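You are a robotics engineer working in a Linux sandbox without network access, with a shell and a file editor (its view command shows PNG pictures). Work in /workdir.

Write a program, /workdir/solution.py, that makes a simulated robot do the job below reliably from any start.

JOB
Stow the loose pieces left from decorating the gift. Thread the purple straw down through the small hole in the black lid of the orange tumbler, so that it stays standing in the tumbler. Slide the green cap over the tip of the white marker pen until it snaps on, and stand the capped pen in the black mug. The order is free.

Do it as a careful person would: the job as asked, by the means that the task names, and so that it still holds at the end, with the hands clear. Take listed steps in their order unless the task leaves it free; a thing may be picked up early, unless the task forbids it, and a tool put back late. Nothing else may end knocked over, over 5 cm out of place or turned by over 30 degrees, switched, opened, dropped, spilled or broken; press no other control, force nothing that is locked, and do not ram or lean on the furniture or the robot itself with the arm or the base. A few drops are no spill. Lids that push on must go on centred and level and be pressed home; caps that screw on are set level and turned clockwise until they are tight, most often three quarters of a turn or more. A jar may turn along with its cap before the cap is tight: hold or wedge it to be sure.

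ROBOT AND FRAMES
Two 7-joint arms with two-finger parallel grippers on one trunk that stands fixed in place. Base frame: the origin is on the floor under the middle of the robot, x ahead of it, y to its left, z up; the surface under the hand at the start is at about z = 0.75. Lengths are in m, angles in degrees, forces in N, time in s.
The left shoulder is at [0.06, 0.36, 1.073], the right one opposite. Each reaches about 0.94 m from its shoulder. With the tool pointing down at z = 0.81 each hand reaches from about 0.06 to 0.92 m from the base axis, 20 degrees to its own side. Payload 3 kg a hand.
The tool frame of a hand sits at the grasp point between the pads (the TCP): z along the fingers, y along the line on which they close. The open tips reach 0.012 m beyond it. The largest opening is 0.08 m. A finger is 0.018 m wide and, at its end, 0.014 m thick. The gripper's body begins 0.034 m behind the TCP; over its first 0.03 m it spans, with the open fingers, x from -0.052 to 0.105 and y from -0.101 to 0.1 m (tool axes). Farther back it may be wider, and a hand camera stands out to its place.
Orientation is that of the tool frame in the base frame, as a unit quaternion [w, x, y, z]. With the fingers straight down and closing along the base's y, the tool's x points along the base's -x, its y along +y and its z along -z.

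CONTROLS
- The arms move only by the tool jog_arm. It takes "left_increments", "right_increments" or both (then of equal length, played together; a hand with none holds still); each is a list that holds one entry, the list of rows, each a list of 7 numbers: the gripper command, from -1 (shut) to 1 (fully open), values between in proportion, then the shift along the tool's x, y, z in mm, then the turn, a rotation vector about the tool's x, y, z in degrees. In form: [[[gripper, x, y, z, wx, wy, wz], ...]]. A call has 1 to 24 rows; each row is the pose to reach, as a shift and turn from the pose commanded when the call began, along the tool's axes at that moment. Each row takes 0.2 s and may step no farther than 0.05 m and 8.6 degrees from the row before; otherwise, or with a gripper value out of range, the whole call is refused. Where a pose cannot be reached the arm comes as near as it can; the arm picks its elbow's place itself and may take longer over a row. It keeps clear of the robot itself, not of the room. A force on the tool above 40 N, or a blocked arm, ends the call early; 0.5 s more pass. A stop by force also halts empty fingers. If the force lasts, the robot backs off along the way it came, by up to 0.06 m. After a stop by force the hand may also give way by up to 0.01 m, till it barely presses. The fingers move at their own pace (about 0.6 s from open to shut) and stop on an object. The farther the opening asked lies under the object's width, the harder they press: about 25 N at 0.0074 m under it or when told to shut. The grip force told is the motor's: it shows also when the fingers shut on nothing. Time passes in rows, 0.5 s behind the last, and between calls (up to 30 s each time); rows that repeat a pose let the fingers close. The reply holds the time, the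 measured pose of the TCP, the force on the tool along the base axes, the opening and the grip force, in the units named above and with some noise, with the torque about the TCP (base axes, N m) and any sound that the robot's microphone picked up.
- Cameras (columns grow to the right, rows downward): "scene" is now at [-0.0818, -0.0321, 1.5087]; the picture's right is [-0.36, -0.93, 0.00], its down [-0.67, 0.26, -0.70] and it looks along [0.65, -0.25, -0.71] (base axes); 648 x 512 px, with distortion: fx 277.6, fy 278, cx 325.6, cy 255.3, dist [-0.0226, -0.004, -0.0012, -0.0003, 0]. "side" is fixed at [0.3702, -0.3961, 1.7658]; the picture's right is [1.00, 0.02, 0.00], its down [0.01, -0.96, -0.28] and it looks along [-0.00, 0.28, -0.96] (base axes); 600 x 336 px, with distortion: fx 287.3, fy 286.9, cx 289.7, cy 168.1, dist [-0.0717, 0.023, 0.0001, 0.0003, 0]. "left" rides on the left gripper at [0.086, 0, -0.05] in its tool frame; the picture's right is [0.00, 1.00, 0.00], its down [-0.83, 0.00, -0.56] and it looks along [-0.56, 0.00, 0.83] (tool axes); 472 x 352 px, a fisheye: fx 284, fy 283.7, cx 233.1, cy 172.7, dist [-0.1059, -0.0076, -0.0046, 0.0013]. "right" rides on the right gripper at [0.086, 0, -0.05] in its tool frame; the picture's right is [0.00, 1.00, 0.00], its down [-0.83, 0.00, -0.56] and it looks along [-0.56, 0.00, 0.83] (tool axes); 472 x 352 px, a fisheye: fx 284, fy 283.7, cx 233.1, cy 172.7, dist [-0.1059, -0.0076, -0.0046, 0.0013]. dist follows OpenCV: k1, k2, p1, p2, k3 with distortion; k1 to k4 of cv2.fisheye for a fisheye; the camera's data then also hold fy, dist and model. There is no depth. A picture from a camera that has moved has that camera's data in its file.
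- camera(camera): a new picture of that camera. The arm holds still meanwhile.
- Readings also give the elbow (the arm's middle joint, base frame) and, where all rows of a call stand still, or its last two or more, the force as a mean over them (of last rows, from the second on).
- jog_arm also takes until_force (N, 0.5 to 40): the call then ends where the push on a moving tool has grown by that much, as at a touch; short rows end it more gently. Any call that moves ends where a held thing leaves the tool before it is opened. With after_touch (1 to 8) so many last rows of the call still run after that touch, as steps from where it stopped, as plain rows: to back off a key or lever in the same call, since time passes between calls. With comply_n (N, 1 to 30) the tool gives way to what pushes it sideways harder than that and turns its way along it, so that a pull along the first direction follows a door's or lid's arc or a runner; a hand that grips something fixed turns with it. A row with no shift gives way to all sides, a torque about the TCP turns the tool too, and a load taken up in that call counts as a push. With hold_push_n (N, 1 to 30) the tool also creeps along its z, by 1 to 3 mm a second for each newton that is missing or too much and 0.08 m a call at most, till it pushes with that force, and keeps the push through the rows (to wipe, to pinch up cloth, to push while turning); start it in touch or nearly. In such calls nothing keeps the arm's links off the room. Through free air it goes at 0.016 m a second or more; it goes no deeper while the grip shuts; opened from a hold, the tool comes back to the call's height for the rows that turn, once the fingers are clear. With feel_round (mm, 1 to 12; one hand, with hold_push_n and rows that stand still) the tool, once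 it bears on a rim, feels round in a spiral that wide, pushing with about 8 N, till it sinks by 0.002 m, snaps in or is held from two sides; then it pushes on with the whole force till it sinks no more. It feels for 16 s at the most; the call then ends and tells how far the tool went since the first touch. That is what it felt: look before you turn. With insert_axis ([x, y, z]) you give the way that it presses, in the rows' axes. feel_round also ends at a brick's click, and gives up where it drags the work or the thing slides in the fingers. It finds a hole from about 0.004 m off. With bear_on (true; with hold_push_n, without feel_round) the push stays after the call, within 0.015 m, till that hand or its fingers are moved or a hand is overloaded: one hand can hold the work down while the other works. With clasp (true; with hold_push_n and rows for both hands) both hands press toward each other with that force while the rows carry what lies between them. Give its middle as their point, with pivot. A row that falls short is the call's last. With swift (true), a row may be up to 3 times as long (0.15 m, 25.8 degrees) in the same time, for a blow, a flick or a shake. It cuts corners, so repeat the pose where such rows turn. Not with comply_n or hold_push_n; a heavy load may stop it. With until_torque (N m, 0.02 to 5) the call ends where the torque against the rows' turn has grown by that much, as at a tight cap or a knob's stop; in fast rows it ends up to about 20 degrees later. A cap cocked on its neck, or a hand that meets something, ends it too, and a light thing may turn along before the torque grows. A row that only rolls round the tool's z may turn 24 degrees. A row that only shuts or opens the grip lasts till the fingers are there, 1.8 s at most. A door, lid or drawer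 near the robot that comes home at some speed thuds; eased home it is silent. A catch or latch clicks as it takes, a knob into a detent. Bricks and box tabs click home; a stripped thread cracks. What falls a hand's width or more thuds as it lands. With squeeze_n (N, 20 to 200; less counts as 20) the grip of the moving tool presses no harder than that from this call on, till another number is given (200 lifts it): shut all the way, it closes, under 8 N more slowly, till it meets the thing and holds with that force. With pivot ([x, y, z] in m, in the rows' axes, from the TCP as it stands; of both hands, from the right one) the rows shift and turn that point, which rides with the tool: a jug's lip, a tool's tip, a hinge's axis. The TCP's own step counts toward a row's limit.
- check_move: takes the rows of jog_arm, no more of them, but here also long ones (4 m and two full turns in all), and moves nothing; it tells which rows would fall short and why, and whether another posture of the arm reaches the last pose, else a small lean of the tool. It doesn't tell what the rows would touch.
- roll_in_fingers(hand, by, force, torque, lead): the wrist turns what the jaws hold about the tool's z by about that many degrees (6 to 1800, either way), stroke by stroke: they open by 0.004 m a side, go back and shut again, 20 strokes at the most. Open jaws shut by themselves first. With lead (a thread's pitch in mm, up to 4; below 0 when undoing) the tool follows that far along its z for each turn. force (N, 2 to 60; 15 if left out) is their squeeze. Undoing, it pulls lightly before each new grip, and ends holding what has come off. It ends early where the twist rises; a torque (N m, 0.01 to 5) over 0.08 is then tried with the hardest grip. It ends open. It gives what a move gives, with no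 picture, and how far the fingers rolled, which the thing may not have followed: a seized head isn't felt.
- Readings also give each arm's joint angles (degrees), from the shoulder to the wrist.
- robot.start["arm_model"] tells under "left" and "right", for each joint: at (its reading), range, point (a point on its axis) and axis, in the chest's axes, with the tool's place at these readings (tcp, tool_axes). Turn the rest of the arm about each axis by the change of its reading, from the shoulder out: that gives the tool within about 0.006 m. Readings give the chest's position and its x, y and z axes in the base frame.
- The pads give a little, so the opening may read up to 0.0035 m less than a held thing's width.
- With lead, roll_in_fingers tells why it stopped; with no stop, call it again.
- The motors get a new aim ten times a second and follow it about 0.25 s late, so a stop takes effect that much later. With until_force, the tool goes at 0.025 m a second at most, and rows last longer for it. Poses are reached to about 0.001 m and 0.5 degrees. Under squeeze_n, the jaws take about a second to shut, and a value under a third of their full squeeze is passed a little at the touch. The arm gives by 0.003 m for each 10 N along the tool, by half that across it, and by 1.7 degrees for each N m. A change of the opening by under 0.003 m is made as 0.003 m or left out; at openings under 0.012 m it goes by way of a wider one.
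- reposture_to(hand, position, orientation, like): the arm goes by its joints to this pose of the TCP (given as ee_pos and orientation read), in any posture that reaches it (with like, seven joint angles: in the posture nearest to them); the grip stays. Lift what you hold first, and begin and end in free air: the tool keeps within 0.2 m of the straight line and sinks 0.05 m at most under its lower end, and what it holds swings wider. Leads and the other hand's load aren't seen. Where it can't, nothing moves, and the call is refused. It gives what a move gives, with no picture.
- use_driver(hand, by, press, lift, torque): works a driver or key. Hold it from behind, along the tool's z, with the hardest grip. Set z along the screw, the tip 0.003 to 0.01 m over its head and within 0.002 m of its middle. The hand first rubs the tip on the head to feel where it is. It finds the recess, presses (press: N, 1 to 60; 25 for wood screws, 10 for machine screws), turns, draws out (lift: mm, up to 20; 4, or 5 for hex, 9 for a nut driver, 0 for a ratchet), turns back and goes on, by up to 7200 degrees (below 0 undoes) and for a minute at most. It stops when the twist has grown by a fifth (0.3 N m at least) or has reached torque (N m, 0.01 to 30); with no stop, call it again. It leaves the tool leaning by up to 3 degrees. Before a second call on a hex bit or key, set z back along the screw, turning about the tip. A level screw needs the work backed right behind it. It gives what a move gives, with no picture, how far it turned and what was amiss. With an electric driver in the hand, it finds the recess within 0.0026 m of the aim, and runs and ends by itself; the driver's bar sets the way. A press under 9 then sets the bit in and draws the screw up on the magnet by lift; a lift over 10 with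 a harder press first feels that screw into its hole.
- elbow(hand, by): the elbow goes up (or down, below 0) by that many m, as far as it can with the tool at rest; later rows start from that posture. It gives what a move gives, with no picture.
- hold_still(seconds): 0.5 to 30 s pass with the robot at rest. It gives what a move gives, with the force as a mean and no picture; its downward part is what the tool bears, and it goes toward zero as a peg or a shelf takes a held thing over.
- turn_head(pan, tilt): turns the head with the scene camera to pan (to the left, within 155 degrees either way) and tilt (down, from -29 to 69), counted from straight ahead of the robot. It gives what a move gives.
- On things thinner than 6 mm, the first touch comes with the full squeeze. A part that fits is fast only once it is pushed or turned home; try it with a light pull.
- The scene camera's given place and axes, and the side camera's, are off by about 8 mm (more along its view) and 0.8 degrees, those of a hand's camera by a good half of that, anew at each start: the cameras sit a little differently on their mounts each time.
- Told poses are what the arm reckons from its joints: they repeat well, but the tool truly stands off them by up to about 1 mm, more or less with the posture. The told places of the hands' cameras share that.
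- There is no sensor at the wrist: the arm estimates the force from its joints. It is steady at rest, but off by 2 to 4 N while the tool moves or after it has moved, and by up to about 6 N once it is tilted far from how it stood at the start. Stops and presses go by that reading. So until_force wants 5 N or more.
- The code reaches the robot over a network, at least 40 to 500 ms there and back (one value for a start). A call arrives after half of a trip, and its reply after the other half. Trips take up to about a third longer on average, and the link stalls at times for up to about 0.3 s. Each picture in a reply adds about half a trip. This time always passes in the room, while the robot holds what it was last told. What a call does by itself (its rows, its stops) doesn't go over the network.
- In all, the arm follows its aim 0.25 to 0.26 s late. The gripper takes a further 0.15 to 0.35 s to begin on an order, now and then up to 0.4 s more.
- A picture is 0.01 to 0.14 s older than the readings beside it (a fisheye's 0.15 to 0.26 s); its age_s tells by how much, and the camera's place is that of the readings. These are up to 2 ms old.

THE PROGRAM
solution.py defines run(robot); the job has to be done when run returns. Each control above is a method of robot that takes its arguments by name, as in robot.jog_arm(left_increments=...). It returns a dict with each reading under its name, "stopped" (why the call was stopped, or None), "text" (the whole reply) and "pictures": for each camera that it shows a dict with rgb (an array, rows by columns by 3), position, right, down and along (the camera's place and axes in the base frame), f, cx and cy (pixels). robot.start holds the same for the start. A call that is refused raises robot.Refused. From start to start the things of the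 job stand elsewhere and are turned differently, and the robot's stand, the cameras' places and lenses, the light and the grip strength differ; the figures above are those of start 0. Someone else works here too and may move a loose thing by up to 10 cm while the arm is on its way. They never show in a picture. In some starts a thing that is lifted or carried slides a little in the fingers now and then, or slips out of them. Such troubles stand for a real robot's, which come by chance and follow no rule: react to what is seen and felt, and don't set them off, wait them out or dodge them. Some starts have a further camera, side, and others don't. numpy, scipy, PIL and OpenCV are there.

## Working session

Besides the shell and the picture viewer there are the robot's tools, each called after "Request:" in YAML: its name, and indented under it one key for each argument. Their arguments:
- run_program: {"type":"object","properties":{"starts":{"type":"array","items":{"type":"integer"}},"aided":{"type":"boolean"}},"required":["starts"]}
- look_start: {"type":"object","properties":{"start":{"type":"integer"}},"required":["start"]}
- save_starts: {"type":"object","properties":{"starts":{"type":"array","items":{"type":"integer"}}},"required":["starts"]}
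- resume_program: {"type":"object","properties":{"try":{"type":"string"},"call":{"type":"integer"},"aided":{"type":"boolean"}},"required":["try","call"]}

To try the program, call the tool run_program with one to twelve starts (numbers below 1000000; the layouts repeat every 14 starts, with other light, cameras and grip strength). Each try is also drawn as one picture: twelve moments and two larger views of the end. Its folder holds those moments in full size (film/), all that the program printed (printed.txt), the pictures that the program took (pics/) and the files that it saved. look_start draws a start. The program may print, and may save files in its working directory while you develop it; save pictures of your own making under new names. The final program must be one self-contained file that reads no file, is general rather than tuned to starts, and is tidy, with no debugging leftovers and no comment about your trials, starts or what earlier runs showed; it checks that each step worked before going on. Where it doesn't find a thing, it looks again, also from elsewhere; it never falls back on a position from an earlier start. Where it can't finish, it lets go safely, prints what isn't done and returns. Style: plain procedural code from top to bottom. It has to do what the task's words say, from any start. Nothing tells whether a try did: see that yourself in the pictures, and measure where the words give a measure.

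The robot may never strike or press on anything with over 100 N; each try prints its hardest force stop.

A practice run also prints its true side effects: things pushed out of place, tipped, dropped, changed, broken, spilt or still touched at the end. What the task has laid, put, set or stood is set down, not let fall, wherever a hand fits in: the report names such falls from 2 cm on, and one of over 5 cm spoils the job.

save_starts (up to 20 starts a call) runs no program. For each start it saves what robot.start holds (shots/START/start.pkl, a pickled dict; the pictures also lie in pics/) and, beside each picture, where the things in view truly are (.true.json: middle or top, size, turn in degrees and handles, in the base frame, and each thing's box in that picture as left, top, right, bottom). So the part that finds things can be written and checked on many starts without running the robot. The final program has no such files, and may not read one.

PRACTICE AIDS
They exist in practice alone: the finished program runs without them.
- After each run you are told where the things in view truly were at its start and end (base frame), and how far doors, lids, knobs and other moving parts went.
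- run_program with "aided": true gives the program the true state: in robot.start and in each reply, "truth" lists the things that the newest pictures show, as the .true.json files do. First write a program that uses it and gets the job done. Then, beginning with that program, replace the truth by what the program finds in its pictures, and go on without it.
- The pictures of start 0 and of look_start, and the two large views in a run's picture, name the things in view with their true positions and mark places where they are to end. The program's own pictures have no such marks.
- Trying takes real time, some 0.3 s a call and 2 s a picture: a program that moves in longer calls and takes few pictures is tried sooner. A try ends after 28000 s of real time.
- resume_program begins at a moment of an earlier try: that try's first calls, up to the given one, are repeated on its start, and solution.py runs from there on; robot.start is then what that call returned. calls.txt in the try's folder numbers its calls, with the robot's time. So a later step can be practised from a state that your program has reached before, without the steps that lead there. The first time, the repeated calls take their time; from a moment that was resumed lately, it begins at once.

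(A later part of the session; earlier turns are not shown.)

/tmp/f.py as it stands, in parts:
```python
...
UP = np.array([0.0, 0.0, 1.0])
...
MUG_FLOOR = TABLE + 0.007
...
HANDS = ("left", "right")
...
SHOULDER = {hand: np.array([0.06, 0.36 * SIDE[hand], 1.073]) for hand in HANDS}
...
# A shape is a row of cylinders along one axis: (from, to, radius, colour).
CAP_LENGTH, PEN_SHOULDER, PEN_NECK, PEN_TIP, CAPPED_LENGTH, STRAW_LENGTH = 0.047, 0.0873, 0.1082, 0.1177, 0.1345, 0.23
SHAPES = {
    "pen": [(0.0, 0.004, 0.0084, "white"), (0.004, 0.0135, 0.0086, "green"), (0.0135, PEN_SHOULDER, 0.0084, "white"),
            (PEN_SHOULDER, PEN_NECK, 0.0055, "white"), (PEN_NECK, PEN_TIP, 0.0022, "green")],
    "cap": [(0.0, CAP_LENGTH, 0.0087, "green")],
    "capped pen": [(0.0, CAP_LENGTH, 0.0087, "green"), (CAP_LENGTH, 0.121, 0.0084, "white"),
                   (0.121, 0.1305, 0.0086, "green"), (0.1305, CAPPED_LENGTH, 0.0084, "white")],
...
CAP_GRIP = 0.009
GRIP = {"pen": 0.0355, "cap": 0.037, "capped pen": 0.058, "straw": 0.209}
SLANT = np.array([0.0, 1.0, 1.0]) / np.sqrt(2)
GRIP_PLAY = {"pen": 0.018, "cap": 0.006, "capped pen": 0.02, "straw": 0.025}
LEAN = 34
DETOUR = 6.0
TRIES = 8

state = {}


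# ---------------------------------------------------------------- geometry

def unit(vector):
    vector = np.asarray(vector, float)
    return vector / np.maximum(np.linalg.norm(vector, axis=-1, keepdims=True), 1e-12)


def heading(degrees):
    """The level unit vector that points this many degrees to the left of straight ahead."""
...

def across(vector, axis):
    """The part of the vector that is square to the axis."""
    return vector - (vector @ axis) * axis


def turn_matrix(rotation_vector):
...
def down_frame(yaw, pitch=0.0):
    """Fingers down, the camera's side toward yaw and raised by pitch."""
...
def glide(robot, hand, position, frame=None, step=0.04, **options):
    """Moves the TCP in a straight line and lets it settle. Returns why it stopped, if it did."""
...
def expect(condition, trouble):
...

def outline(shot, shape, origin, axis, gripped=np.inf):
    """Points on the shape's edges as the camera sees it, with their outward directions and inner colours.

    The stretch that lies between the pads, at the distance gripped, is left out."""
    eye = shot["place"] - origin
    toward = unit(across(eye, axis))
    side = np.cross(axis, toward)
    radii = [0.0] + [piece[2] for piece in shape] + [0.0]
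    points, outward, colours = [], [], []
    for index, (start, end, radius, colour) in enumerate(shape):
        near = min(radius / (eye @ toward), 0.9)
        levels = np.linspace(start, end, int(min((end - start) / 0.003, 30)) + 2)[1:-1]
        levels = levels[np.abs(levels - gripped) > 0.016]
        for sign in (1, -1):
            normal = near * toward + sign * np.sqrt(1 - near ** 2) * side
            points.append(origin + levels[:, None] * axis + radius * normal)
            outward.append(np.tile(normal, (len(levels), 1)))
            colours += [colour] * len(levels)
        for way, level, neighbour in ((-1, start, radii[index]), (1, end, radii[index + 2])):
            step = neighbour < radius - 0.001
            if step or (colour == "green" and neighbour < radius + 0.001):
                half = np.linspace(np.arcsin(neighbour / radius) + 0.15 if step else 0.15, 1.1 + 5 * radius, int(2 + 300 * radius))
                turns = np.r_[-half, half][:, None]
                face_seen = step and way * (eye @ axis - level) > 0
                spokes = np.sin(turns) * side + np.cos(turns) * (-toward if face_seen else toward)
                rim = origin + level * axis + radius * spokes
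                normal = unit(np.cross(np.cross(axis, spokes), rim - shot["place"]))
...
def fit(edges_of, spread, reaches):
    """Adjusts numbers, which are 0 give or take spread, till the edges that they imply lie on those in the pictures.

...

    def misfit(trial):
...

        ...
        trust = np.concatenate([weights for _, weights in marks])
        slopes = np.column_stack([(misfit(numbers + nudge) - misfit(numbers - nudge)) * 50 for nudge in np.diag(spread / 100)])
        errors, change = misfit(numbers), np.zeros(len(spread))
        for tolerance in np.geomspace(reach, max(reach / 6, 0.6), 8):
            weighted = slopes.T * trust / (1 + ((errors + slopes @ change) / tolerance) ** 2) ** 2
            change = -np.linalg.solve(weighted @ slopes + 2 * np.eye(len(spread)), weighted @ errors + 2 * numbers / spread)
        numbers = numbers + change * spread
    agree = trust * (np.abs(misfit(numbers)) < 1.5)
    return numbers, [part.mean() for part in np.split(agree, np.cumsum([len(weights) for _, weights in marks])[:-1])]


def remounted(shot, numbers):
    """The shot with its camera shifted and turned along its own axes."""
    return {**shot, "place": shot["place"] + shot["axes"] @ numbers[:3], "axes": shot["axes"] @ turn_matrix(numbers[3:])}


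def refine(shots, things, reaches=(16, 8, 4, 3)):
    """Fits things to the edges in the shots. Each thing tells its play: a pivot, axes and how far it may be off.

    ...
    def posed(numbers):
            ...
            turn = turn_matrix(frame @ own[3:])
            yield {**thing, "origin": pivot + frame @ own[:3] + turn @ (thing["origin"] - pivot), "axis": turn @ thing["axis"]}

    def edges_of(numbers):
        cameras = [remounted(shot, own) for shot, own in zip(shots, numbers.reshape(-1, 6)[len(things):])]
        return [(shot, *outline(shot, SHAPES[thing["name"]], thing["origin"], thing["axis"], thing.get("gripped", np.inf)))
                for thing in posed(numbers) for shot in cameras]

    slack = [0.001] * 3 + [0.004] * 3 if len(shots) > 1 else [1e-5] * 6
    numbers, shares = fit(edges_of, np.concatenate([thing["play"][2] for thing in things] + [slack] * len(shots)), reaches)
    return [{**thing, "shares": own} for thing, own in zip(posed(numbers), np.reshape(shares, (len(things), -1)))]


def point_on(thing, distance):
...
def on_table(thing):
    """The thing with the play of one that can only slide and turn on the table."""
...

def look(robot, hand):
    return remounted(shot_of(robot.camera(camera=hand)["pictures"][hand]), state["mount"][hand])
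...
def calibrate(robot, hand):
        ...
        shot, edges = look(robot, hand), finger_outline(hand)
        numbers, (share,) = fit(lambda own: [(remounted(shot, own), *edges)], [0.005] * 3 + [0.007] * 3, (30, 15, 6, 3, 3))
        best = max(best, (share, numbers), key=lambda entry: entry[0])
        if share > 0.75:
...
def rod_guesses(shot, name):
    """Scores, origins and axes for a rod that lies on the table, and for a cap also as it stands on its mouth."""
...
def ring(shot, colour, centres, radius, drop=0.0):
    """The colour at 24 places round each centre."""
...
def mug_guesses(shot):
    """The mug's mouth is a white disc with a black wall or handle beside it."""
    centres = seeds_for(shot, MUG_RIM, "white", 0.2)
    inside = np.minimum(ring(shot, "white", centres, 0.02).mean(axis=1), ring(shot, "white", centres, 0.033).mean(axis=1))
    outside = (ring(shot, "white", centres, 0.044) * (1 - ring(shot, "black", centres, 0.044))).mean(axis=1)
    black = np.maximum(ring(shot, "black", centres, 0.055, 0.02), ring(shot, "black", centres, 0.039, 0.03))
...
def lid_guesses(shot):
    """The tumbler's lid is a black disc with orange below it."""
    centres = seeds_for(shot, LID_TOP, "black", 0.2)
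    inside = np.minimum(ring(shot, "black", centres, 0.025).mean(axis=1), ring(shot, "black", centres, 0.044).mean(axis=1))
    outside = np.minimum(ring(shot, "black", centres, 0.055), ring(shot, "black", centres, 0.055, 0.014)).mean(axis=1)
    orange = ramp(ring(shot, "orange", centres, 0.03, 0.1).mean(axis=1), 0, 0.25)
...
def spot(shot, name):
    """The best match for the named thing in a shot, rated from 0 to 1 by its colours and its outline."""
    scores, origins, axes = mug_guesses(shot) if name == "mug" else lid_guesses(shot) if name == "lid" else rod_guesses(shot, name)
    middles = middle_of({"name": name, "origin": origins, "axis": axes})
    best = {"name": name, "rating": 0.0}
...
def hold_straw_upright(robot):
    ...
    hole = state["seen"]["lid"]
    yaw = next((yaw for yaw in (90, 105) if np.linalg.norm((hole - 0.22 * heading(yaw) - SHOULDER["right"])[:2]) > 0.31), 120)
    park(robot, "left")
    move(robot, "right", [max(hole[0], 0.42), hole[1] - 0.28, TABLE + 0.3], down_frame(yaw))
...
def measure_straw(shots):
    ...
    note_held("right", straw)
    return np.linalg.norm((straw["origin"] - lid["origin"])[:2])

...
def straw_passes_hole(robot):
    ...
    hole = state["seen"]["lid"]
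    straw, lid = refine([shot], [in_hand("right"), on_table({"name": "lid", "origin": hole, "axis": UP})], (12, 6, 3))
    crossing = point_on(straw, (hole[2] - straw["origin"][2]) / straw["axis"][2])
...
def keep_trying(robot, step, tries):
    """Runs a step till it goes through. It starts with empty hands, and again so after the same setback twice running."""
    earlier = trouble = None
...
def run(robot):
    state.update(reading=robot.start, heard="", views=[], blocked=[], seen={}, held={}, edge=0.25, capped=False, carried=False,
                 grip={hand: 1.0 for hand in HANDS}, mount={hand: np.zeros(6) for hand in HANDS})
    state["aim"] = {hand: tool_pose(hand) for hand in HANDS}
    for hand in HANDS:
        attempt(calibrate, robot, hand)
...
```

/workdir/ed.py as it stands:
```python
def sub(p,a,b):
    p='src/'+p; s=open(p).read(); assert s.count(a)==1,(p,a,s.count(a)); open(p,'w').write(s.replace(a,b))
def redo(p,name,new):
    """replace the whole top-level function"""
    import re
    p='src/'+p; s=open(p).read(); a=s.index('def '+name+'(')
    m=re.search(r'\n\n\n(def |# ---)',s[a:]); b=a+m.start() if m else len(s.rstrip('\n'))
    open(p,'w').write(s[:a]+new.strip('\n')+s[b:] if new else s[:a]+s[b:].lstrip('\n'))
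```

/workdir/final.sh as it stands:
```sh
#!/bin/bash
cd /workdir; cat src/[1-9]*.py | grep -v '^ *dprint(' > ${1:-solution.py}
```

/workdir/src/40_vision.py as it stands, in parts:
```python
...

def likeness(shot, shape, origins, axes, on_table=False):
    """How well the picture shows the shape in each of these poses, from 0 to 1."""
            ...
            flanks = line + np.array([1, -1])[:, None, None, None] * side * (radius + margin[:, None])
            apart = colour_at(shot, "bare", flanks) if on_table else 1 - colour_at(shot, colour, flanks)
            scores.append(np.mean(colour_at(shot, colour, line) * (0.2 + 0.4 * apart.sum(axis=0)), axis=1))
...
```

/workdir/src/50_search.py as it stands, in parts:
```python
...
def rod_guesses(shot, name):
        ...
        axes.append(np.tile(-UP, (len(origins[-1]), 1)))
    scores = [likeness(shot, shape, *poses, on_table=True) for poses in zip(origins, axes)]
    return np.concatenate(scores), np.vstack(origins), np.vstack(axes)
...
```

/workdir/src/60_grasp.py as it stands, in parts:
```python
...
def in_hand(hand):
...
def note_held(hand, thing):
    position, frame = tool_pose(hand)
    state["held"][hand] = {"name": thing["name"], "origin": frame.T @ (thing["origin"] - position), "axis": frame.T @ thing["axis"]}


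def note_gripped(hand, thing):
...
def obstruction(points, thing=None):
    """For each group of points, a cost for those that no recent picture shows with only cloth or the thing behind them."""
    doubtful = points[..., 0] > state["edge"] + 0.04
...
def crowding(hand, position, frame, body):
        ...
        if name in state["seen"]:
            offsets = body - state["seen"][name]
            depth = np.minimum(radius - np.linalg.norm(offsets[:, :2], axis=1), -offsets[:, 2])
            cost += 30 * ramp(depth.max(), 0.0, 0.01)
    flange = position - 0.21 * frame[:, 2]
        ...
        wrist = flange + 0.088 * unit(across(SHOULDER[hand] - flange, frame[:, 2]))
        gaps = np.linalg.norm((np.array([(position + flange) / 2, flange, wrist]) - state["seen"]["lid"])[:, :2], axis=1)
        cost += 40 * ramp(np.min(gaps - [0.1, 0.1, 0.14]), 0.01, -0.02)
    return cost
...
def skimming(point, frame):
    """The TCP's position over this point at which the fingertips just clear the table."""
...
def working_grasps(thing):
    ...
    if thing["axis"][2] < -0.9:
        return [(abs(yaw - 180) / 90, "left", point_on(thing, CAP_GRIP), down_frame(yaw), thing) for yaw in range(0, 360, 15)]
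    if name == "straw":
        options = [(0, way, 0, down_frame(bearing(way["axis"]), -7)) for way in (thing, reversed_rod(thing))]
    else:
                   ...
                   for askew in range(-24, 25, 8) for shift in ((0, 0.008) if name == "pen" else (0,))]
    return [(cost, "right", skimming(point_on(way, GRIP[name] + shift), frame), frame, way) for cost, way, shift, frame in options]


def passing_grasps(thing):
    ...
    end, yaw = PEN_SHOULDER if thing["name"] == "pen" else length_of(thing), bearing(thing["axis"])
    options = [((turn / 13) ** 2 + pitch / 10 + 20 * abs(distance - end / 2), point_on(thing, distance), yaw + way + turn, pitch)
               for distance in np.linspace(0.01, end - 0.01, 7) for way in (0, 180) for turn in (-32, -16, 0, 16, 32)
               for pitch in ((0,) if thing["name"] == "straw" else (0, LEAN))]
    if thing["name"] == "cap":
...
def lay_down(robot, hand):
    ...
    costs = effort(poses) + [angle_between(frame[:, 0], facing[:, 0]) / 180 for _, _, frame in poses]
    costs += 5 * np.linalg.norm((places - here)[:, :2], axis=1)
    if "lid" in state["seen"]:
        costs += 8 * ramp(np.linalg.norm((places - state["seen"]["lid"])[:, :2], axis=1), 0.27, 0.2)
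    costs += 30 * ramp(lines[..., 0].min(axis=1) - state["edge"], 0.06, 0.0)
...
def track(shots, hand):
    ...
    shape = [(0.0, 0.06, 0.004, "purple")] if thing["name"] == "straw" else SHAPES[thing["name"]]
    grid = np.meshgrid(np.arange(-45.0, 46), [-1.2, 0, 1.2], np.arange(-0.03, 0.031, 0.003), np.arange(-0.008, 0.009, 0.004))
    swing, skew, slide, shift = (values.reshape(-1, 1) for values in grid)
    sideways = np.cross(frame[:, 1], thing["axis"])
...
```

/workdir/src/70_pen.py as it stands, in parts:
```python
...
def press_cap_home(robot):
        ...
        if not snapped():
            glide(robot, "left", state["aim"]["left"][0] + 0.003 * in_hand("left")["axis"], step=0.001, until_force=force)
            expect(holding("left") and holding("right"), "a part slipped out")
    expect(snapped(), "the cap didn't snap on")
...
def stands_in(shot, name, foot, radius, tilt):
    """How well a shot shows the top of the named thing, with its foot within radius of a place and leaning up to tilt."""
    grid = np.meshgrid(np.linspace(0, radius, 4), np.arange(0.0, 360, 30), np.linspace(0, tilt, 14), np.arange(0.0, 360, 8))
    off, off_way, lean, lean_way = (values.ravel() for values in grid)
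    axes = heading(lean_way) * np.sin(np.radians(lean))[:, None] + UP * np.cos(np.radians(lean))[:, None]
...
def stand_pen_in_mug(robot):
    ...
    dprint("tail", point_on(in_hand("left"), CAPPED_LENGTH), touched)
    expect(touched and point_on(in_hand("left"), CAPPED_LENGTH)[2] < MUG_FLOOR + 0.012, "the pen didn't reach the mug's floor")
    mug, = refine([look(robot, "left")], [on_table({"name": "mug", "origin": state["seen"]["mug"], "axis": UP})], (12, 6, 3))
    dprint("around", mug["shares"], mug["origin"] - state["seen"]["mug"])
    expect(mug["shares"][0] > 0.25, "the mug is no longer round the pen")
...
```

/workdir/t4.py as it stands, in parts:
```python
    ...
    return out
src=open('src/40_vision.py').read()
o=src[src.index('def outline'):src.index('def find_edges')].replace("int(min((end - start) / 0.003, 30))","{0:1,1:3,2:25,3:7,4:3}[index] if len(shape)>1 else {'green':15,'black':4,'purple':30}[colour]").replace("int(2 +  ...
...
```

```bash
cd /workdir && cp -r src src_018 && cat > /tmp/e8.py <<'EOF'
import sys; sys.path.insert(0,'/workdir')
from ed import *
sub('20_geometry.py','''def across(vector, axis):''','''def level_distance(a, b):
    return np.linalg.norm((a - b)[..., :2], axis=-1)


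def across(vector, axis):''')
# vision
sub('40_vision.py','''                half = np.linspace(np.arcsin(neighbour / radius) + 0.15 if step else 0.15, 1.1 + 5 * radius, int(2 + 300 * radius))
''','''                first = 0.15 + (np.arcsin(neighbour / radius) if step else 0)
                half = np.linspace(first, 1.1 + 5 * radius, int(2 + 300 * radius))
''')
sub('40_vision.py','''        slopes = np.column_stack([(misfit(numbers + nudge) - misfit(numbers - nudge)) * 50 for nudge in np.diag(spread / 100)])
''','''        slopes = np.column_stack([(misfit(numbers + nudge) - misfit(numbers - nudge)) * 50
                                  for nudge in np.diag(spread / 100)])
''')
sub('40_vision.py','''            change = -np.linalg.solve(weighted @ slopes + 2 * np.eye(len(spread)), weighted @ errors + 2 * numbers / spread)
''','''            change = -np.linalg.solve(weighted @ slopes + 2 * np.eye(len(spread)),
                                      weighted @ errors + 2 * numbers / spread)
''')
sub('40_vision.py','''    return {**shot, "place": shot["place"] + shot["axes"] @ numbers[:3], "axes": shot["axes"] @ turn_matrix(numbers[3:])}
''','''    axes = shot["axes"]
    return {**shot, "place": shot["place"] + axes @ numbers[:3], "axes": axes @ turn_matrix(numbers[3:])}
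''')
sub('40_vision.py','''            yield {**thing, "origin": pivot + frame @ own[:3] + turn @ (thing["origin"] - pivot), "axis": turn @ thing["axis"]}
''','''            origin = pivot + frame @ own[:3] + turn @ (thing["origin"] - pivot)
            yield {**thing, "origin": origin, "axis": turn @ thing["axis"]}
''')
sub('40_vision.py','''        return [(shot, *outline(shot, SHAPES[thing["name"]], thing["origin"], thing["axis"], thing.get("gripped", np.inf)))
                for thing in posed(numbers) for shot in cameras]
''','''        return [(shot, *outline(shot, thing)) for thing in posed(numbers) for shot in cameras]
''')
sub('40_vision.py','''def outline(shot, shape, origin, axis, gripped=np.inf):
    """Points on the shape's edges as the camera sees it, with their outward directions and inner colours.

    The stretch that lies between the pads, at the distance gripped, is left out."""
''','''def outline(shot, thing):
    """Points on the thing's edges as the camera sees it, with their outward directions and inner colours.

    Of a held thing, the stretch that lies between the pads is left out."""
    shape, origin, axis = SHAPES[thing["name"]], thing["origin"], thing["axis"]
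''')
sub('40_vision.py','''np.abs(levels - gripped) > 0.016''','''np.abs(levels - thing.get("gripped", np.inf)) > 0.016''')
sub('40_vision.py','''    numbers, shares = fit(edges_of, np.concatenate([thing["play"][2] for thing in things] + [slack] * len(shots)), reaches)
''','''    spread = np.concatenate([thing["play"][2] for thing in things] + [slack] * len(shots))
    numbers, shares = fit(edges_of, spread, reaches)
''')
sub('40_vision.py','''        numbers, (share,) = fit(lambda own: [(remounted(shot, own), *edges)], [0.005] * 3 + [0.007] * 3, (30, 15, 6, 3, 3))
''','''        spread = [0.005] * 3 + [0.007] * 3
        numbers, (share,) = fit(lambda own: [(remounted(shot, own), *edges)], spread, (30, 15, 6, 3, 3))
''')
sub('40_vision.py','''def look(robot, hand):''','''def as_last_seen(name):
    """The mug or the lid where it was last seen."""
    return on_table({"name": name, "origin": state["seen"][name], "axis": UP})


def look(robot, hand):''')
# search
sub('50_search.py','''    inside = np.minimum(ring(shot, "white", centres, 0.02).mean(axis=1), ring(shot, "white", centres, 0.033).mean(axis=1))
''','''    inside = np.min([ring(shot, "white", centres, radius).mean(axis=1) for radius in (0.02, 0.033)], axis=0)
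''')
sub('50_search.py','''    inside = np.minimum(ring(shot, "black", centres, 0.025).mean(axis=1), ring(shot, "black", centres, 0.044).mean(axis=1))
''','''    inside = np.min([ring(shot, "black", centres, radius).mean(axis=1) for radius in (0.025, 0.044)], axis=0)
''')
sub('50_search.py','''    scores, origins, axes = mug_guesses(shot) if name == "mug" else lid_guesses(shot) if name == "lid" else rod_guesses(shot, name)
''','''    discs = {"mug": mug_guesses, "lid": lid_guesses}
    scores, origins, axes = discs[name](shot) if name in discs else rod_guesses(shot, name)
''')
# grasp
sub('60_grasp.py','''    state["held"][hand] = {"name": thing["name"], "origin": frame.T @ (thing["origin"] - position), "axis": frame.T @ thing["axis"]}
''','''    state["held"][hand] = {"name": thing["name"], "origin": frame.T @ (thing["origin"] - position),
                           "axis": frame.T @ thing["axis"]}
''')
sub('60_grasp.py','''    """For each group of points, a cost for those that no recent picture shows with only cloth or the thing behind them."""''',
'''    """For each group of points, a cost for those that no recent picture shows before bare cloth or the thing."""''')
sub('60_grasp.py','''        gaps = np.linalg.norm((np.array([(position + flange) / 2, flange, wrist]) - state["seen"]["lid"])[:, :2], axis=1)
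''','''        gaps = level_distance(np.array([(position + flange) / 2, flange, wrist]), state["seen"]["lid"])
''')
sub('60_grasp.py','''            offsets = body - state["seen"][name]
            depth = np.minimum(radius - np.linalg.norm(offsets[:, :2], axis=1), -offsets[:, 2])
''','''            top = state["seen"][name]
            depth = np.minimum(radius - level_distance(body, top), top[2] - body[:, 2])
''')
sub('60_grasp.py','''        return [(abs(yaw - 180) / 90, "left", point_on(thing, CAP_GRIP), down_frame(yaw), thing) for yaw in range(0, 360, 15)]
''','''        return [(abs(yaw - 180) / 90, "left", point_on(thing, CAP_GRIP), down_frame(yaw), thing)
                for yaw in range(0, 360, 15)]
''')
sub('60_grasp.py','''    return [(cost, "right", skimming(point_on(way, GRIP[name] + shift), frame), frame, way) for cost, way, shift, frame in options]
''','''    return [(cost, "right", skimming(point_on(way, GRIP[name] + shift), frame), frame, way)
            for cost, way, shift, frame in options]
''')
sub('60_grasp.py','''    options = [((turn / 13) ** 2 + pitch / 10 + 20 * abs(distance - end / 2), point_on(thing, distance), yaw + way + turn, pitch)
''','''    options = [((turn / 13) ** 2 + pitch / 10 + 20 * abs(distance - end / 2),
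                point_on(thing, distance), yaw + way + turn, pitch)
''')
sub('60_grasp.py','''    grid = np.meshgrid(np.arange(-45.0, 46), [-1.2, 0, 1.2], np.arange(-0.03, 0.031, 0.003), np.arange(-0.008, 0.009, 0.004))
''','''    grid = np.meshgrid(np.arange(-45.0, 46), [-1.2, 0, 1.2], np.linspace(-0.03, 0.03, 21), np.linspace(-0.008, 0.008, 5))
''')
sub('60_grasp.py','''np.linalg.norm((places - here)[:, :2], axis=1)''','''level_distance(places, here)''')
sub('60_grasp.py','''np.linalg.norm((places - state["seen"]["lid"])[:, :2], axis=1)''','''level_distance(places, state["seen"]["lid"])''')
# pen
sub('70_pen.py','''            glide(robot, "left", state["aim"]["left"][0] + 0.003 * in_hand("left")["axis"], step=0.001, until_force=force)
''','''            farther = state["aim"]["left"][0] + 0.003 * in_hand("left")["axis"]
            glide(robot, "left", farther, step=0.001, until_force=force)
''')
sub('70_pen.py','''    """How well a shot shows the top of the named thing, with its foot within radius of a place and leaning up to tilt."""
    grid = np.meshgrid(np.linspace(0, radius, 4), np.arange(0.0, 360, 30), np.linspace(0, tilt, 14), np.arange(0.0, 360, 8))
''','''    """How well a shot shows the named thing's top, with its foot within radius of a place and leaning up to tilt."""
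    grid = np.meshgrid(np.linspace(0, radius, 4), range(0, 360, 30), np.linspace(0, tilt, 14), range(0, 360, 8))
''')
sub('70_pen.py','''    expect(touched and point_on(in_hand("left"), CAPPED_LENGTH)[2] < MUG_FLOOR + 0.012, "the pen didn't reach the mug's floor")
    mug, = refine([look(robot, "left")], [on_table({"name": "mug", "origin": state["seen"]["mug"], "axis": UP})], (12, 6, 3))
''','''    tail = point_on(in_hand("left"), CAPPED_LENGTH)
    expect(touched and tail[2] < MUG_FLOOR + 0.012, "the pen didn't reach the mug's floor")
    mug, = refine([look(robot, "left")], [as_last_seen("mug")], (12, 6, 3))
''')
# straw
sub('80_straw.py','''    yaw = next((yaw for yaw in (90, 105) if np.linalg.norm((hole - 0.22 * heading(yaw) - SHOULDER["right"])[:2]) > 0.31), 120)
''','''    yaw = next((yaw for yaw in (90, 105) if level_distance(hole - 0.22 * heading(yaw), SHOULDER["right"]) > 0.31), 120)
''')
sub('80_straw.py','''np.linalg.norm((straw["origin"] - lid["origin"])[:2])''','''level_distance(straw["origin"], lid["origin"])''')
sub('80_straw.py','''on_table({"name": "lid", "origin": hole, "axis": UP})''','''as_last_seen("lid")''')
# run
sub('90_run.py','''    """Runs a step till it goes through. It starts with empty hands, and again so after the same setback twice running."""''',
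'''    """Runs a step till it goes through. It starts with empty hands, and again after the same setback twice running."""''')
sub('90_run.py','''    state.update(reading=robot.start, heard="", views=[], blocked=[], seen={}, held={}, edge=0.25, capped=False, carried=False,
                 grip={hand: 1.0 for hand in HANDS}, mount={hand: np.zeros(6) for hand in HANDS})
''','''    state.update(reading=robot.start, heard="", views=[], blocked=[], seen={}, held={}, edge=0.25,
                 capped=False, carried=False,
                 grip={hand: 1.0 for hand in HANDS}, mount={hand: np.zeros(6) for hand in HANDS})
''')
sub('10_head.py','''CAP_LENGTH, PEN_SHOULDER, PEN_NECK, PEN_TIP, CAPPED_LENGTH, STRAW_LENGTH = 0.047, 0.0873, 0.1082, 0.1177, 0.1345, 0.23
''','''PEN_SHOULDER, PEN_NECK, PEN_TIP = 0.0873, 0.1082, 0.1177
CAP_LENGTH, CAPPED_LENGTH, STRAW_LENGTH = 0.047, 0.1345, 0.23
''')
sub('10_head.py','''SLANT = np.array([0.0, 1.0, 1.0]) / np.sqrt(2)
GRIP_PLAY = {"pen": 0.018, "cap": 0.006, "capped pen": 0.02, "straw": 0.025}
LEAN = 34
DETOUR = 6.0
TRIES = 8

state = {}
''','''GRIP_PLAY = {"pen": 0.018, "cap": 0.006, "capped pen": 0.02, "straw": 0.025}

SLANT = np.array([0.0, 1.0, 1.0]) / np.sqrt(2)  # the line along which the two hands meet
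LEAN = 34  # the most that a hand can lean with its fingertips on the table
DETOUR = 6.0  # the cost of a grasp that needs a second one
TRIES = 8

# What the program knows as it goes:
#   reading  the robot's last reply            aim, grip  what each hand was last told
#   heard    all sounds so far                 mount      how each hand's camera is off
#   views    recent pictures of the table      edge       where the table begins
#   seen     where each thing was last seen    held       each hand's thing, in the tool's axes
#   blocked  poses that met something          capped     whether the cap is on the pen
#   carried  whether the straw has been over the tumbler
state = {}
''')
EOF
python3 /tmp/e8.py; awk 'length>120{print FILENAME": "FNR": "$0}' src/[1-9]*.py | grep -v dprint; ./final.sh /tmp/f.py; wc -l /tmp/f.py; python3 - <<'EOF'
import ast,builtins,re
s=open('/tmp/f.py').read(); t=ast.parse(s)
top={n.name for n in t.body if isinstance(n,ast.FunctionDef)}|{x.id for n in t.body if isinstance(n,ast.Assign) for tg in n.targets for x in ast.walk(tg) if isinstance(x,ast.Name)}
imp={a.asname or a.name for n in t.body if isinstance(n,(ast.Import,ast.ImportFrom)) for a in n.names}
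used={x.id for x in ast.walk(t) if isinstance(x,ast.Name) and isinstance(x.ctx,ast.Load)}
print('unused',(top|imp)-used)
for f in t.body:
    if isinstance(f,ast.FunctionDef):
        st={x.id for x in ast.walk(f) if isinstance(x,ast.Name) and isinstance(x.ctx,ast.Store)}|{a.arg for x in ast.walk(f) if isinstance(x,ast.arguments) for a in x.args+([x.vararg] if x.vararg else [])+([x.kwarg] if x.kwarg else [])}|{x.name for x in ast.walk(f) if isinstance(x,(ast.FunctionDef,ast.ExceptHandler)) and x is not f}
        ld={x.id for x in ast.walk(f) if isinstance(x,ast.Name) and isinstance(x.ctx,ast.Load)}
        if ld-st-top-imp-set(dir(builtins)): print(f.name,'undefined',ld-st-top-imp-set(dir(builtins)))
        if st-ld-{'_'}: print(f.name,'unused local',st-ld-{'_'})
        if st&top: print(f.name,'shadows',st&top)
EOF
```

```text
src/60_grasp.py: 293:     grid = np.meshgrid(np.arange(-45.0, 46), [-1.2, 0, 1.2], np.linspace(-0.03, 0.03, 21), np.linspace(-0.008, 0.008, 5))
1301 /tmp/f.py
unused {'run'}
likeness shadows {'on_table'}
```

```bash
cd /workdir && cat > /tmp/e9.py <<'EOF'
import sys; sys.path.insert(0,'/workdir')
from ed import *
sub('60_grasp.py','np.linspace(-0.03, 0.03, 21), np.linspace(-0.008, 0.008, 5))','0.003 * np.arange(-10, 11), 0.004 * np.arange(-2, 3))')
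sub('40_vision.py','origins, axes, on_table=False):','origins, axes, on_cloth=False):')
sub('40_vision.py','flanks) if on_table else','flanks) if on_cloth else')
sub('50_search.py','on_table=True','on_cloth=True')
EOF
python3 /tmp/e9.py; ./final.sh; python3 -c "import solution"; awk 'length>120' solution.py; grep -n "dprint\|_tb" solution.py; cp solution.py final_019.py
```

```text
(no output)
```

Request:
run_program:
  starts: [42,43,44,45,46,47,48]

```text
start 42: the program ran to its end; ended at 277 s after 149 calls; force stops 0; side effects: none; picture: runs/019_start42/film.png
truly, at the start (base frame, m): straw middle [0.422, -0.481, 0.754], turned -157.0 degrees; straw hole top [0.45, -0.1, 0.754], turned -100.0 degrees; marker pen middle [0.399, 0.129, 0.758], turned 1.0 degrees; mug top [0.583, 0.191, 0.757], turned -89.0 degrees; mug middle [0.583, 0.173, 0.797], turned -89.0 degrees; tumbler lid middle [0.45, -0.1, 0.92], turned -90.0 degrees; candy corn plush toy middle [0.753, 0.142, 0.894]; black bath bomb box middle [0.748, 0.102, 0.804], turned -79.0 degrees; halloween tumbler middle [0.45, -0.1, 0.836], turned -90.0 degrees; marker cap middle [0.417, 0.16, 0.773], turned -90.0 degrees; wooden gift tag middle [0.59, 0.325, 0.752], turned -82.0 degrees; navy box lid middle [0.856, 0.116, 0.862], turned -78.0 degrees; pouch of peanut butter cups middle [0.655, -0.275, 0.847], turned -112.0 degrees; wooden gift tag middle [0.67, 0.35, 0.752], turned -140.0 degrees; bath bomb box flap middle [0.773, -0.022, 0.803], turned to 0.0 degrees (shut 0.0, open 150.0); navy gift box middle [0.856, 0.116, 0.816], turned -78.0 degrees
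truly, at the end (base frame, m): straw middle [0.451, -0.1, 0.869], turned 134.0 degrees; straw hole top [0.45, -0.1, 0.754], turned -100.0 degrees; marker pen middle [0.585, 0.19, 0.816], turned -92.0 degrees; wooden gift tag middle [0.59, 0.325, 0.752], turned -82.0 degrees; marker cap middle [0.585, 0.19, 0.868], turned -102.0 degrees; pouch of peanut butter cups middle [0.654, -0.283, 0.847], turned -97.0 degrees; tumbler lid middle [0.45, -0.1, 0.92], turned -90.0 degrees; wooden gift tag middle [0.67, 0.35, 0.752], turned -140.0 degrees; mug middle [0.583, 0.173, 0.797], turned -89.0 degrees; halloween tumbler middle [0.45, -0.1, 0.836], turned -90.0 degrees; boo basket middle [0.715, 0.61, 0.846], turned -87.0 degrees; wrapped peanut butter cup middle [0.664, -0.646, 0.762], turned 70.0 degrees; pouch of crispy chocolates middle [0.8, -0.365, 0.845], turned -102.0 degrees; candy jar lid middle [0.8, -0.55, 0.862], turned -90.0 degrees; wrapped peanut butter cup middle [0.648, -0.687, 0.762], turned 110.0 degrees; candy bowl middle [0.68, -0.675, 0.781], turned -90.0 degrees
truly, parts that move: bath bomb box flap turns from 0 (shut) to 150 (open) degrees: 0 at the start, 0 to 0 on the way, 0 at the end
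Setback: the left hand couldn't rise (the held thing left the tool)

start 43: the program ran to its end; ended at 253 s after 137 calls; force stops 0; side effects: none; picture: runs/019_start43/film.png
truly, at the start (base frame, m): straw middle [0.337, -0.282, 0.754], turned 67.0 degrees; straw hole top [0.45, -0.05, 0.754], turned -100.0 degrees; marker pen middle [0.399, 0.179, 0.758], turned 1.0 degrees; mug top [0.577, 0.131, 0.757], turned -148.0 degrees; pouch of peanut butter cups middle [0.655, -0.225, 0.847], turned -112.0 degrees; tumbler lid middle [0.45, -0.05, 0.92], turned -90.0 degrees; mug middle [0.562, 0.121, 0.797], turned -148.0 degrees; halloween tumbler middle [0.45, -0.05, 0.836], turned -90.0 degrees; marker cap middle [0.417, 0.21, 0.773], turned -90.0 degrees; candy corn plush toy middle [0.753, 0.192, 0.894]; black bath bomb box middle [0.748, 0.152, 0.804], turned -79.0 degrees; pouch of crispy chocolates middle [0.8, -0.315, 0.845], turned -102.0 degrees; wooden gift tag middle [0.59, 0.375, 0.752], turned -82.0 degrees; navy box lid middle [0.856, 0.166, 0.862], turned -78.0 degrees; wooden gift tag middle [0.67, 0.4, 0.752], turned -140.0 degrees; candy jar lid middle [0.8, -0.5, 0.862], turned -90.0 degrees
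truly, at the end (base frame, m): straw middle [0.449, -0.05, 0.869], turned 34.0 degrees; straw hole top [0.45, -0.05, 0.754], turned -100.0 degrees; marker pen middle [0.577, 0.131, 0.816], turned -23.0 degrees; mug top [0.577, 0.131, 0.757], turned -147.0 degrees; wooden gift tag middle [0.59, 0.375, 0.752], turned -82.0 degrees; pouch of peanut butter cups middle [0.655, -0.225, 0.847], turned -112.0 degrees; wooden gift tag middle [0.67, 0.4, 0.752], turned -140.0 degrees; marker cap middle [0.577, 0.131, 0.868], turned -45.0 degrees; wrapped peanut butter cup middle [0.664, -0.596, 0.762], turned 70.0 degrees; wrapped peanut butter cup middle [0.648, -0.637, 0.762], turned 110.0 degrees; mug middle [0.562, 0.121, 0.797], turned -147.0 degrees; tumbler lid middle [0.45, -0.05, 0.92], turned -90.0 degrees; candy bowl middle [0.68, -0.625, 0.781], turned -90.0 degrees; candy jar lid middle [0.8, -0.5, 0.862], turned -90.0 degrees; wrapped peanut butter cup middle [0.703, -0.599, 0.762], turned 30.0 degrees; wrapped peanut butter cup middle [0.683, -0.629, 0.762], turned -90.0 degrees
truly, parts that move: bath bomb box flap turns from 0 (shut) to 150 (open) degrees: 0 at the start, 0 to 0 on the way, 0 at the end

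start 44: the program ran to its end; ended at 309 s after 158 calls; force stops 0; side effects: none; picture: runs/019_start44/film.png
truly, at the start (base frame, m): straw middle [0.37, -0.263, 0.754], turned 73.0 degrees; straw hole top [0.45, 0.0, 0.754], turned -100.0 degrees; marker pen middle [0.399, 0.229, 0.758], turned 1.0 degrees; mug top [0.558, 0.226, 0.757], turned -160.0 degrees; pouch of peanut butter cups middle [0.655, -0.175, 0.847], turned -112.0 degrees; tumbler lid middle [0.45, 0.0, 0.92], turned -90.0 degrees; halloween tumbler middle [0.45, 0.0, 0.836], turned -90.0 degrees; pouch of crispy chocolates middle [0.8, -0.265, 0.845], turned -102.0 degrees; mug middle [0.541, 0.22, 0.797], turned -160.0 degrees; candy corn plush toy middle [0.753, 0.242, 0.894]; bath bomb box flap middle [0.773, 0.078, 0.803], turned to 0.0 degrees (shut 0.0, open 150.0); marker cap middle [0.417, 0.26, 0.773], turned -90.0 degrees; wooden gift tag middle [0.59, 0.425, 0.752], turned -82.0 degrees; black bath bomb box middle [0.748, 0.202, 0.804], turned -79.0 degrees; wooden gift tag middle [0.67, 0.45, 0.752], turned -140.0 degrees; navy box lid middle [0.856, 0.216, 0.862], turned -78.0 degrees
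truly, at the end (base frame, m): straw middle [0.45, -0.001, 0.869], turned 92.0 degrees; straw hole top [0.45, 0.0, 0.754], turned -100.0 degrees; marker pen middle [0.555, 0.226, 0.816], turned -71.0 degrees; mug top [0.558, 0.226, 0.757], turned -160.0 degrees; marker cap middle [0.555, 0.226, 0.868], turned -90.0 degrees; wooden gift tag middle [0.59, 0.425, 0.752], turned -82.0 degrees; mug middle [0.541, 0.22, 0.797], turned -160.0 degrees; wooden gift tag middle [0.67, 0.45, 0.752], turned -140.0 degrees; wrapped peanut butter cup middle [0.664, -0.546, 0.762], turned 70.0 degrees; wrapped peanut butter cup middle [0.648, -0.587, 0.762], turned 110.0 degrees; candy bowl middle [0.68, -0.575, 0.781], turned -90.0 degrees; pouch of peanut butter cups middle [0.655, -0.175, 0.847], turned -112.0 degrees; wrapped peanut butter cup middle [0.683, -0.579, 0.762], turned -90.0 degrees; wrapped peanut butter cup middle [0.702, -0.55, 0.762], turned 30.0 degrees; candy jar lid middle [0.8, -0.45, 0.862], turned -90.0 degrees; wrapped peanut butter cup middle [0.691, -0.609, 0.762], turned -50.0 degrees
truly, parts that move: bath bomb box flap turns from 0 (shut) to 150 (open) degrees: 0 at the start, 0 to 0 on the way, 0 at the end

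start 45: the program ran to its end; ended at 202 s after 117 calls; force stops 0; side effects: none; picture: runs/019_start45/film.png
truly, at the start (base frame, m): straw middle [0.477, -0.378, 0.754], turned 135.0 degrees; straw hole top [0.45, -0.05, 0.754], turned -100.0 degrees; marker pen middle [0.399, 0.179, 0.758], turned 1.0 degrees; mug top [0.567, 0.256, 0.757], turned -179.0 degrees; pouch of peanut butter cups middle [0.655, -0.225, 0.847], turned -112.0 degrees; mug middle [0.549, 0.255, 0.797], turned -179.0 degrees; candy corn plush toy middle [0.753, 0.192, 0.894]; black bath bomb box middle [0.748, 0.152, 0.804], turned -79.0 degrees; wooden gift tag middle [0.59, 0.375, 0.752], turned -82.0 degrees; pouch of crispy chocolates middle [0.8, -0.315, 0.845], turned -102.0 degrees; navy box lid middle [0.856, 0.166, 0.862], turned -78.0 degrees; wooden gift tag middle [0.67, 0.4, 0.752], turned -140.0 degrees; marker cap middle [0.417, 0.21, 0.773], turned -90.0 degrees; tumbler lid middle [0.45, -0.05, 0.92], turned -90.0 degrees; navy gift box middle [0.856, 0.166, 0.816], turned -78.0 degrees; candy jar lid middle [0.8, -0.5, 0.862], turned -90.0 degrees
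truly, at the end (base frame, m): straw middle [0.45, -0.051, 0.869], turned -76.0 degrees; straw hole top [0.45, -0.05, 0.754], turned -100.0 degrees; marker pen middle [0.568, 0.256, 0.816], turned -117.0 degrees; mug top [0.567, 0.256, 0.757], turned -179.0 degrees; marker cap middle [0.568, 0.256, 0.868], turned 179.0 degrees; wooden gift tag middle [0.59, 0.375, 0.752], turned -82.0 degrees; mug middle [0.549, 0.255, 0.797], turned -179.0 degrees; pouch of peanut butter cups middle [0.655, -0.225, 0.847], turned -112.0 degrees; wooden gift tag middle [0.67, 0.4, 0.752], turned -140.0 degrees; wrapped peanut butter cup middle [0.664, -0.596, 0.762], turned 70.0 degrees; wrapped peanut butter cup middle [0.648, -0.637, 0.762], turned 110.0 degrees; tumbler lid middle [0.45, -0.05, 0.92], turned -90.0 degrees; candy bowl middle [0.68, -0.625, 0.781], turned -90.0 degrees; candy jar lid middle [0.8, -0.5, 0.862], turned -90.0 degrees; wrapped peanut butter cup middle [0.702, -0.6, 0.762], turned 30.0 degrees; wrapped peanut butter cup middle [0.683, -0.629, 0.762], turned -90.0 degrees
truly, parts that move: bath bomb box flap turns from 0 (shut) to 150 (open) degrees: 0 at the start, 0 to 0 on the way, 0 at the end

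start 46: the program ran to its end; ended at 324 s after 170 calls; force stops 0; side effects: none; picture: runs/019_start46/film.png
truly, at the start (base frame, m): straw middle [0.398, -0.238, 0.754], turned 29.0 degrees; straw hole top [0.4, 0.0, 0.754], turned -100.0 degrees; marker pen middle [0.349, 0.229, 0.758], turned 1.0 degrees; mug top [0.503, 0.285, 0.757], turned -105.0 degrees; pouch of peanut butter cups middle [0.605, -0.175, 0.847], turned -112.0 degrees; pouch of crispy chocolates middle [0.75, -0.265, 0.845], turned -102.0 degrees; mug middle [0.498, 0.268, 0.797], turned -105.0 degrees; marker cap middle [0.367, 0.26, 0.773], turned -90.0 degrees; wooden gift tag middle [0.54, 0.425, 0.752], turned -82.0 degrees; candy jar lid middle [0.75, -0.45, 0.862], turned -90.0 degrees; tumbler lid middle [0.4, 0.0, 0.92], turned -90.0 degrees; candy corn plush toy middle [0.703, 0.242, 0.894]; black bath bomb box middle [0.698, 0.202, 0.804], turned -79.0 degrees; halloween tumbler middle [0.4, 0.0, 0.836], turned -90.0 degrees; wooden gift tag middle [0.62, 0.45, 0.752], turned -140.0 degrees; candy jar middle [0.75, -0.45, 0.807], turned -90.0 degrees
truly, at the end (base frame, m): straw middle [0.399, -0.001, 0.869], turned 49.0 degrees; straw hole top [0.4, 0.0, 0.754], turned -100.0 degrees; marker pen middle [0.502, 0.284, 0.816], turned -53.0 degrees; mug top [0.503, 0.285, 0.757], turned -105.0 degrees; marker cap middle [0.502, 0.284, 0.868], turned -42.0 degrees; mug middle [0.498, 0.268, 0.797], turned -105.0 degrees; wooden gift tag middle [0.54, 0.425, 0.752], turned -82.0 degrees; wooden gift tag middle [0.62, 0.45, 0.752], turned -140.0 degrees; wrapped peanut butter cup middle [0.614, -0.546, 0.762], turned 70.0 degrees; wrapped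 peanut butter cup middle [0.598, -0.587, 0.762], turned 110.0 degrees; candy bowl middle [0.63, -0.575, 0.781], turned -90.0 degrees; pouch of peanut butter cups middle [0.605, -0.175, 0.847], turned -112.0 degrees; wrapped peanut butter cup middle [0.633, -0.579, 0.762], turned -90.0 degrees; wrapped peanut butter cup middle [0.652, -0.55, 0.762], turned 30.0 degrees; candy jar lid middle [0.75, -0.45, 0.862], turned -90.0 degrees; wrapped peanut butter cup middle [0.641, -0.609, 0.762], turned -50.0 degrees
truly, parts that move: bath bomb box flap turns from 0 (shut) to 150 (open) degrees: 0 at the start, 0 to 0 on the way, 0 at the end

start 47: the program ran to its end; ended at 250 s after 141 calls; force stops 0; side effects: none; picture: runs/019_start47/film.png
truly, at the start (base frame, m): straw middle [0.354, -0.248, 0.754], turned -107.0 degrees; straw hole top [0.45, -0.05, 0.754], turned -100.0 degrees; marker pen middle [0.399, 0.179, 0.758], turned 1.0 degrees; mug top [0.535, 0.243, 0.757], turned 70.0 degrees; tumbler lid middle [0.45, -0.05, 0.92], turned -90.0 degrees; pouch of peanut butter cups middle [0.655, -0.225, 0.847], turned -112.0 degrees; halloween tumbler middle [0.45, -0.05, 0.836], turned -90.0 degrees; mug middle [0.541, 0.26, 0.797], turned 70.0 degrees; marker cap middle [0.417, 0.21, 0.773], turned -90.0 degrees; candy corn plush toy middle [0.753, 0.192, 0.894]; wooden gift tag middle [0.59, 0.375, 0.752], turned -82.0 degrees; black bath bomb box middle [0.748, 0.152, 0.804], turned -79.0 degrees; wooden gift tag middle [0.67, 0.4, 0.752], turned -140.0 degrees; pouch of crispy chocolates middle [0.8, -0.315, 0.845], turned -102.0 degrees; bath bomb box flap middle [0.773, 0.028, 0.803], turned to 0.0 degrees (shut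 0.0, open 150.0); navy box lid middle [0.856, 0.166, 0.862], turned -78.0 degrees
truly, at the end (base frame, m): straw middle [0.45, -0.049, 0.869], turned 149.0 degrees; straw hole top [0.45, -0.05, 0.754], turned -100.0 degrees; marker pen middle [0.536, 0.242, 0.816], turned -116.0 degrees; mug top [0.535, 0.243, 0.757], turned 70.0 degrees; marker cap middle [0.536, 0.242, 0.868], turned 179.0 degrees; mug middle [0.541, 0.26, 0.797], turned 70.0 degrees; wooden gift tag middle [0.59, 0.375, 0.752], turned -82.0 degrees; pouch of peanut butter cups middle [0.655, -0.225, 0.847], turned -112.0 degrees; wooden gift tag middle [0.67, 0.4, 0.752], turned -140.0 degrees; wrapped peanut butter cup middle [0.664, -0.596, 0.762], turned 70.0 degrees; wrapped peanut butter cup middle [0.648, -0.637, 0.762], turned 110.0 degrees; candy bowl middle [0.68, -0.625, 0.781], turned -90.0 degrees; tumbler lid middle [0.45, -0.05, 0.92], turned -90.0 degrees; candy jar lid middle [0.8, -0.5, 0.862], turned -90.0 degrees; wrapped peanut butter cup middle [0.702, -0.6, 0.762], turned 30.0 degrees; wrapped peanut butter cup middle [0.683, -0.629, 0.762], turned -90.0 degrees
truly, parts that move: bath bomb box flap turns from 0 (shut) to 150 (open) degrees: 0 at the start, 0 to 0 on the way, 0 at the end

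start 48: the program ran to its end; ended at 265 s after 148 calls; force stops 0; side effects: none; picture: runs/019_start48/film.png
truly, at the start (base frame, m): straw middle [0.378, -0.274, 0.754], turned 35.0 degrees; straw hole top [0.4, 0.0, 0.754], turned -100.0 degrees; marker pen middle [0.349, 0.229, 0.758], turned 1.0 degrees; mug top [0.502, 0.318, 0.757], turned -139.0 degrees; candy corn plush toy middle [0.703, 0.242, 0.894]; mug middle [0.488, 0.306, 0.797], turned -139.0 degrees; pouch of peanut butter cups middle [0.605, -0.175, 0.847], turned -112.0 degrees; wooden gift tag middle [0.54, 0.425, 0.752], turned -82.0 degrees; wooden gift tag middle [0.62, 0.45, 0.752], turned -140.0 degrees; black bath bomb box middle [0.698, 0.202, 0.804], turned -79.0 degrees; navy box lid middle [0.806, 0.216, 0.862], turned -78.0 degrees; pouch of crispy chocolates middle [0.75, -0.265, 0.845], turned -102.0 degrees; tumbler lid middle [0.4, 0.0, 0.92], turned -90.0 degrees; bath bomb box flap middle [0.723, 0.078, 0.803], turned to 0.0 degrees (shut 0.0, open 150.0); navy gift box middle [0.806, 0.216, 0.816], turned -78.0 degrees; marker cap middle [0.367, 0.26, 0.773], turned -90.0 degrees
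truly, at the end (base frame, m): straw middle [0.4, 0.001, 0.869], turned 66.0 degrees; straw hole top [0.4, 0.0, 0.754], turned -100.0 degrees; marker pen middle [0.504, 0.318, 0.816], turned -58.0 degrees; mug top [0.502, 0.318, 0.757], turned -139.0 degrees; marker cap middle [0.504, 0.318, 0.868], turned -110.0 degrees; mug middle [0.488, 0.306, 0.797], turned -139.0 degrees; wooden gift tag middle [0.54, 0.425, 0.752], turned -82.0 degrees; wooden gift tag middle [0.62, 0.45, 0.752], turned -140.0 degrees; wrapped peanut butter cup middle [0.614, -0.546, 0.762], turned 70.0 degrees; wrapped peanut butter cup middle [0.598, -0.587, 0.762], turned 110.0 degrees; candy bowl middle [0.63, -0.575, 0.781], turned -90.0 degrees; pouch of peanut butter cups middle [0.605, -0.175, 0.847], turned -112.0 degrees; wrapped peanut butter cup middle [0.633, -0.579, 0.762], turned -90.0 degrees; wrapped peanut butter cup middle [0.653, -0.549, 0.762], turned 30.0 degrees; candy jar lid middle [0.75, -0.45, 0.862], turned -90.0 degrees; wrapped peanut butter cup middle [0.641, -0.609, 0.762], turned -50.0 degrees
truly, parts that move: bath bomb box flap turns from 0 (shut) to 150 (open) degrees: 0 at the start, 0 to 0 on the way, 0 at the end
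Setback: the left hand couldn't rise (the held thing left the tool)
```

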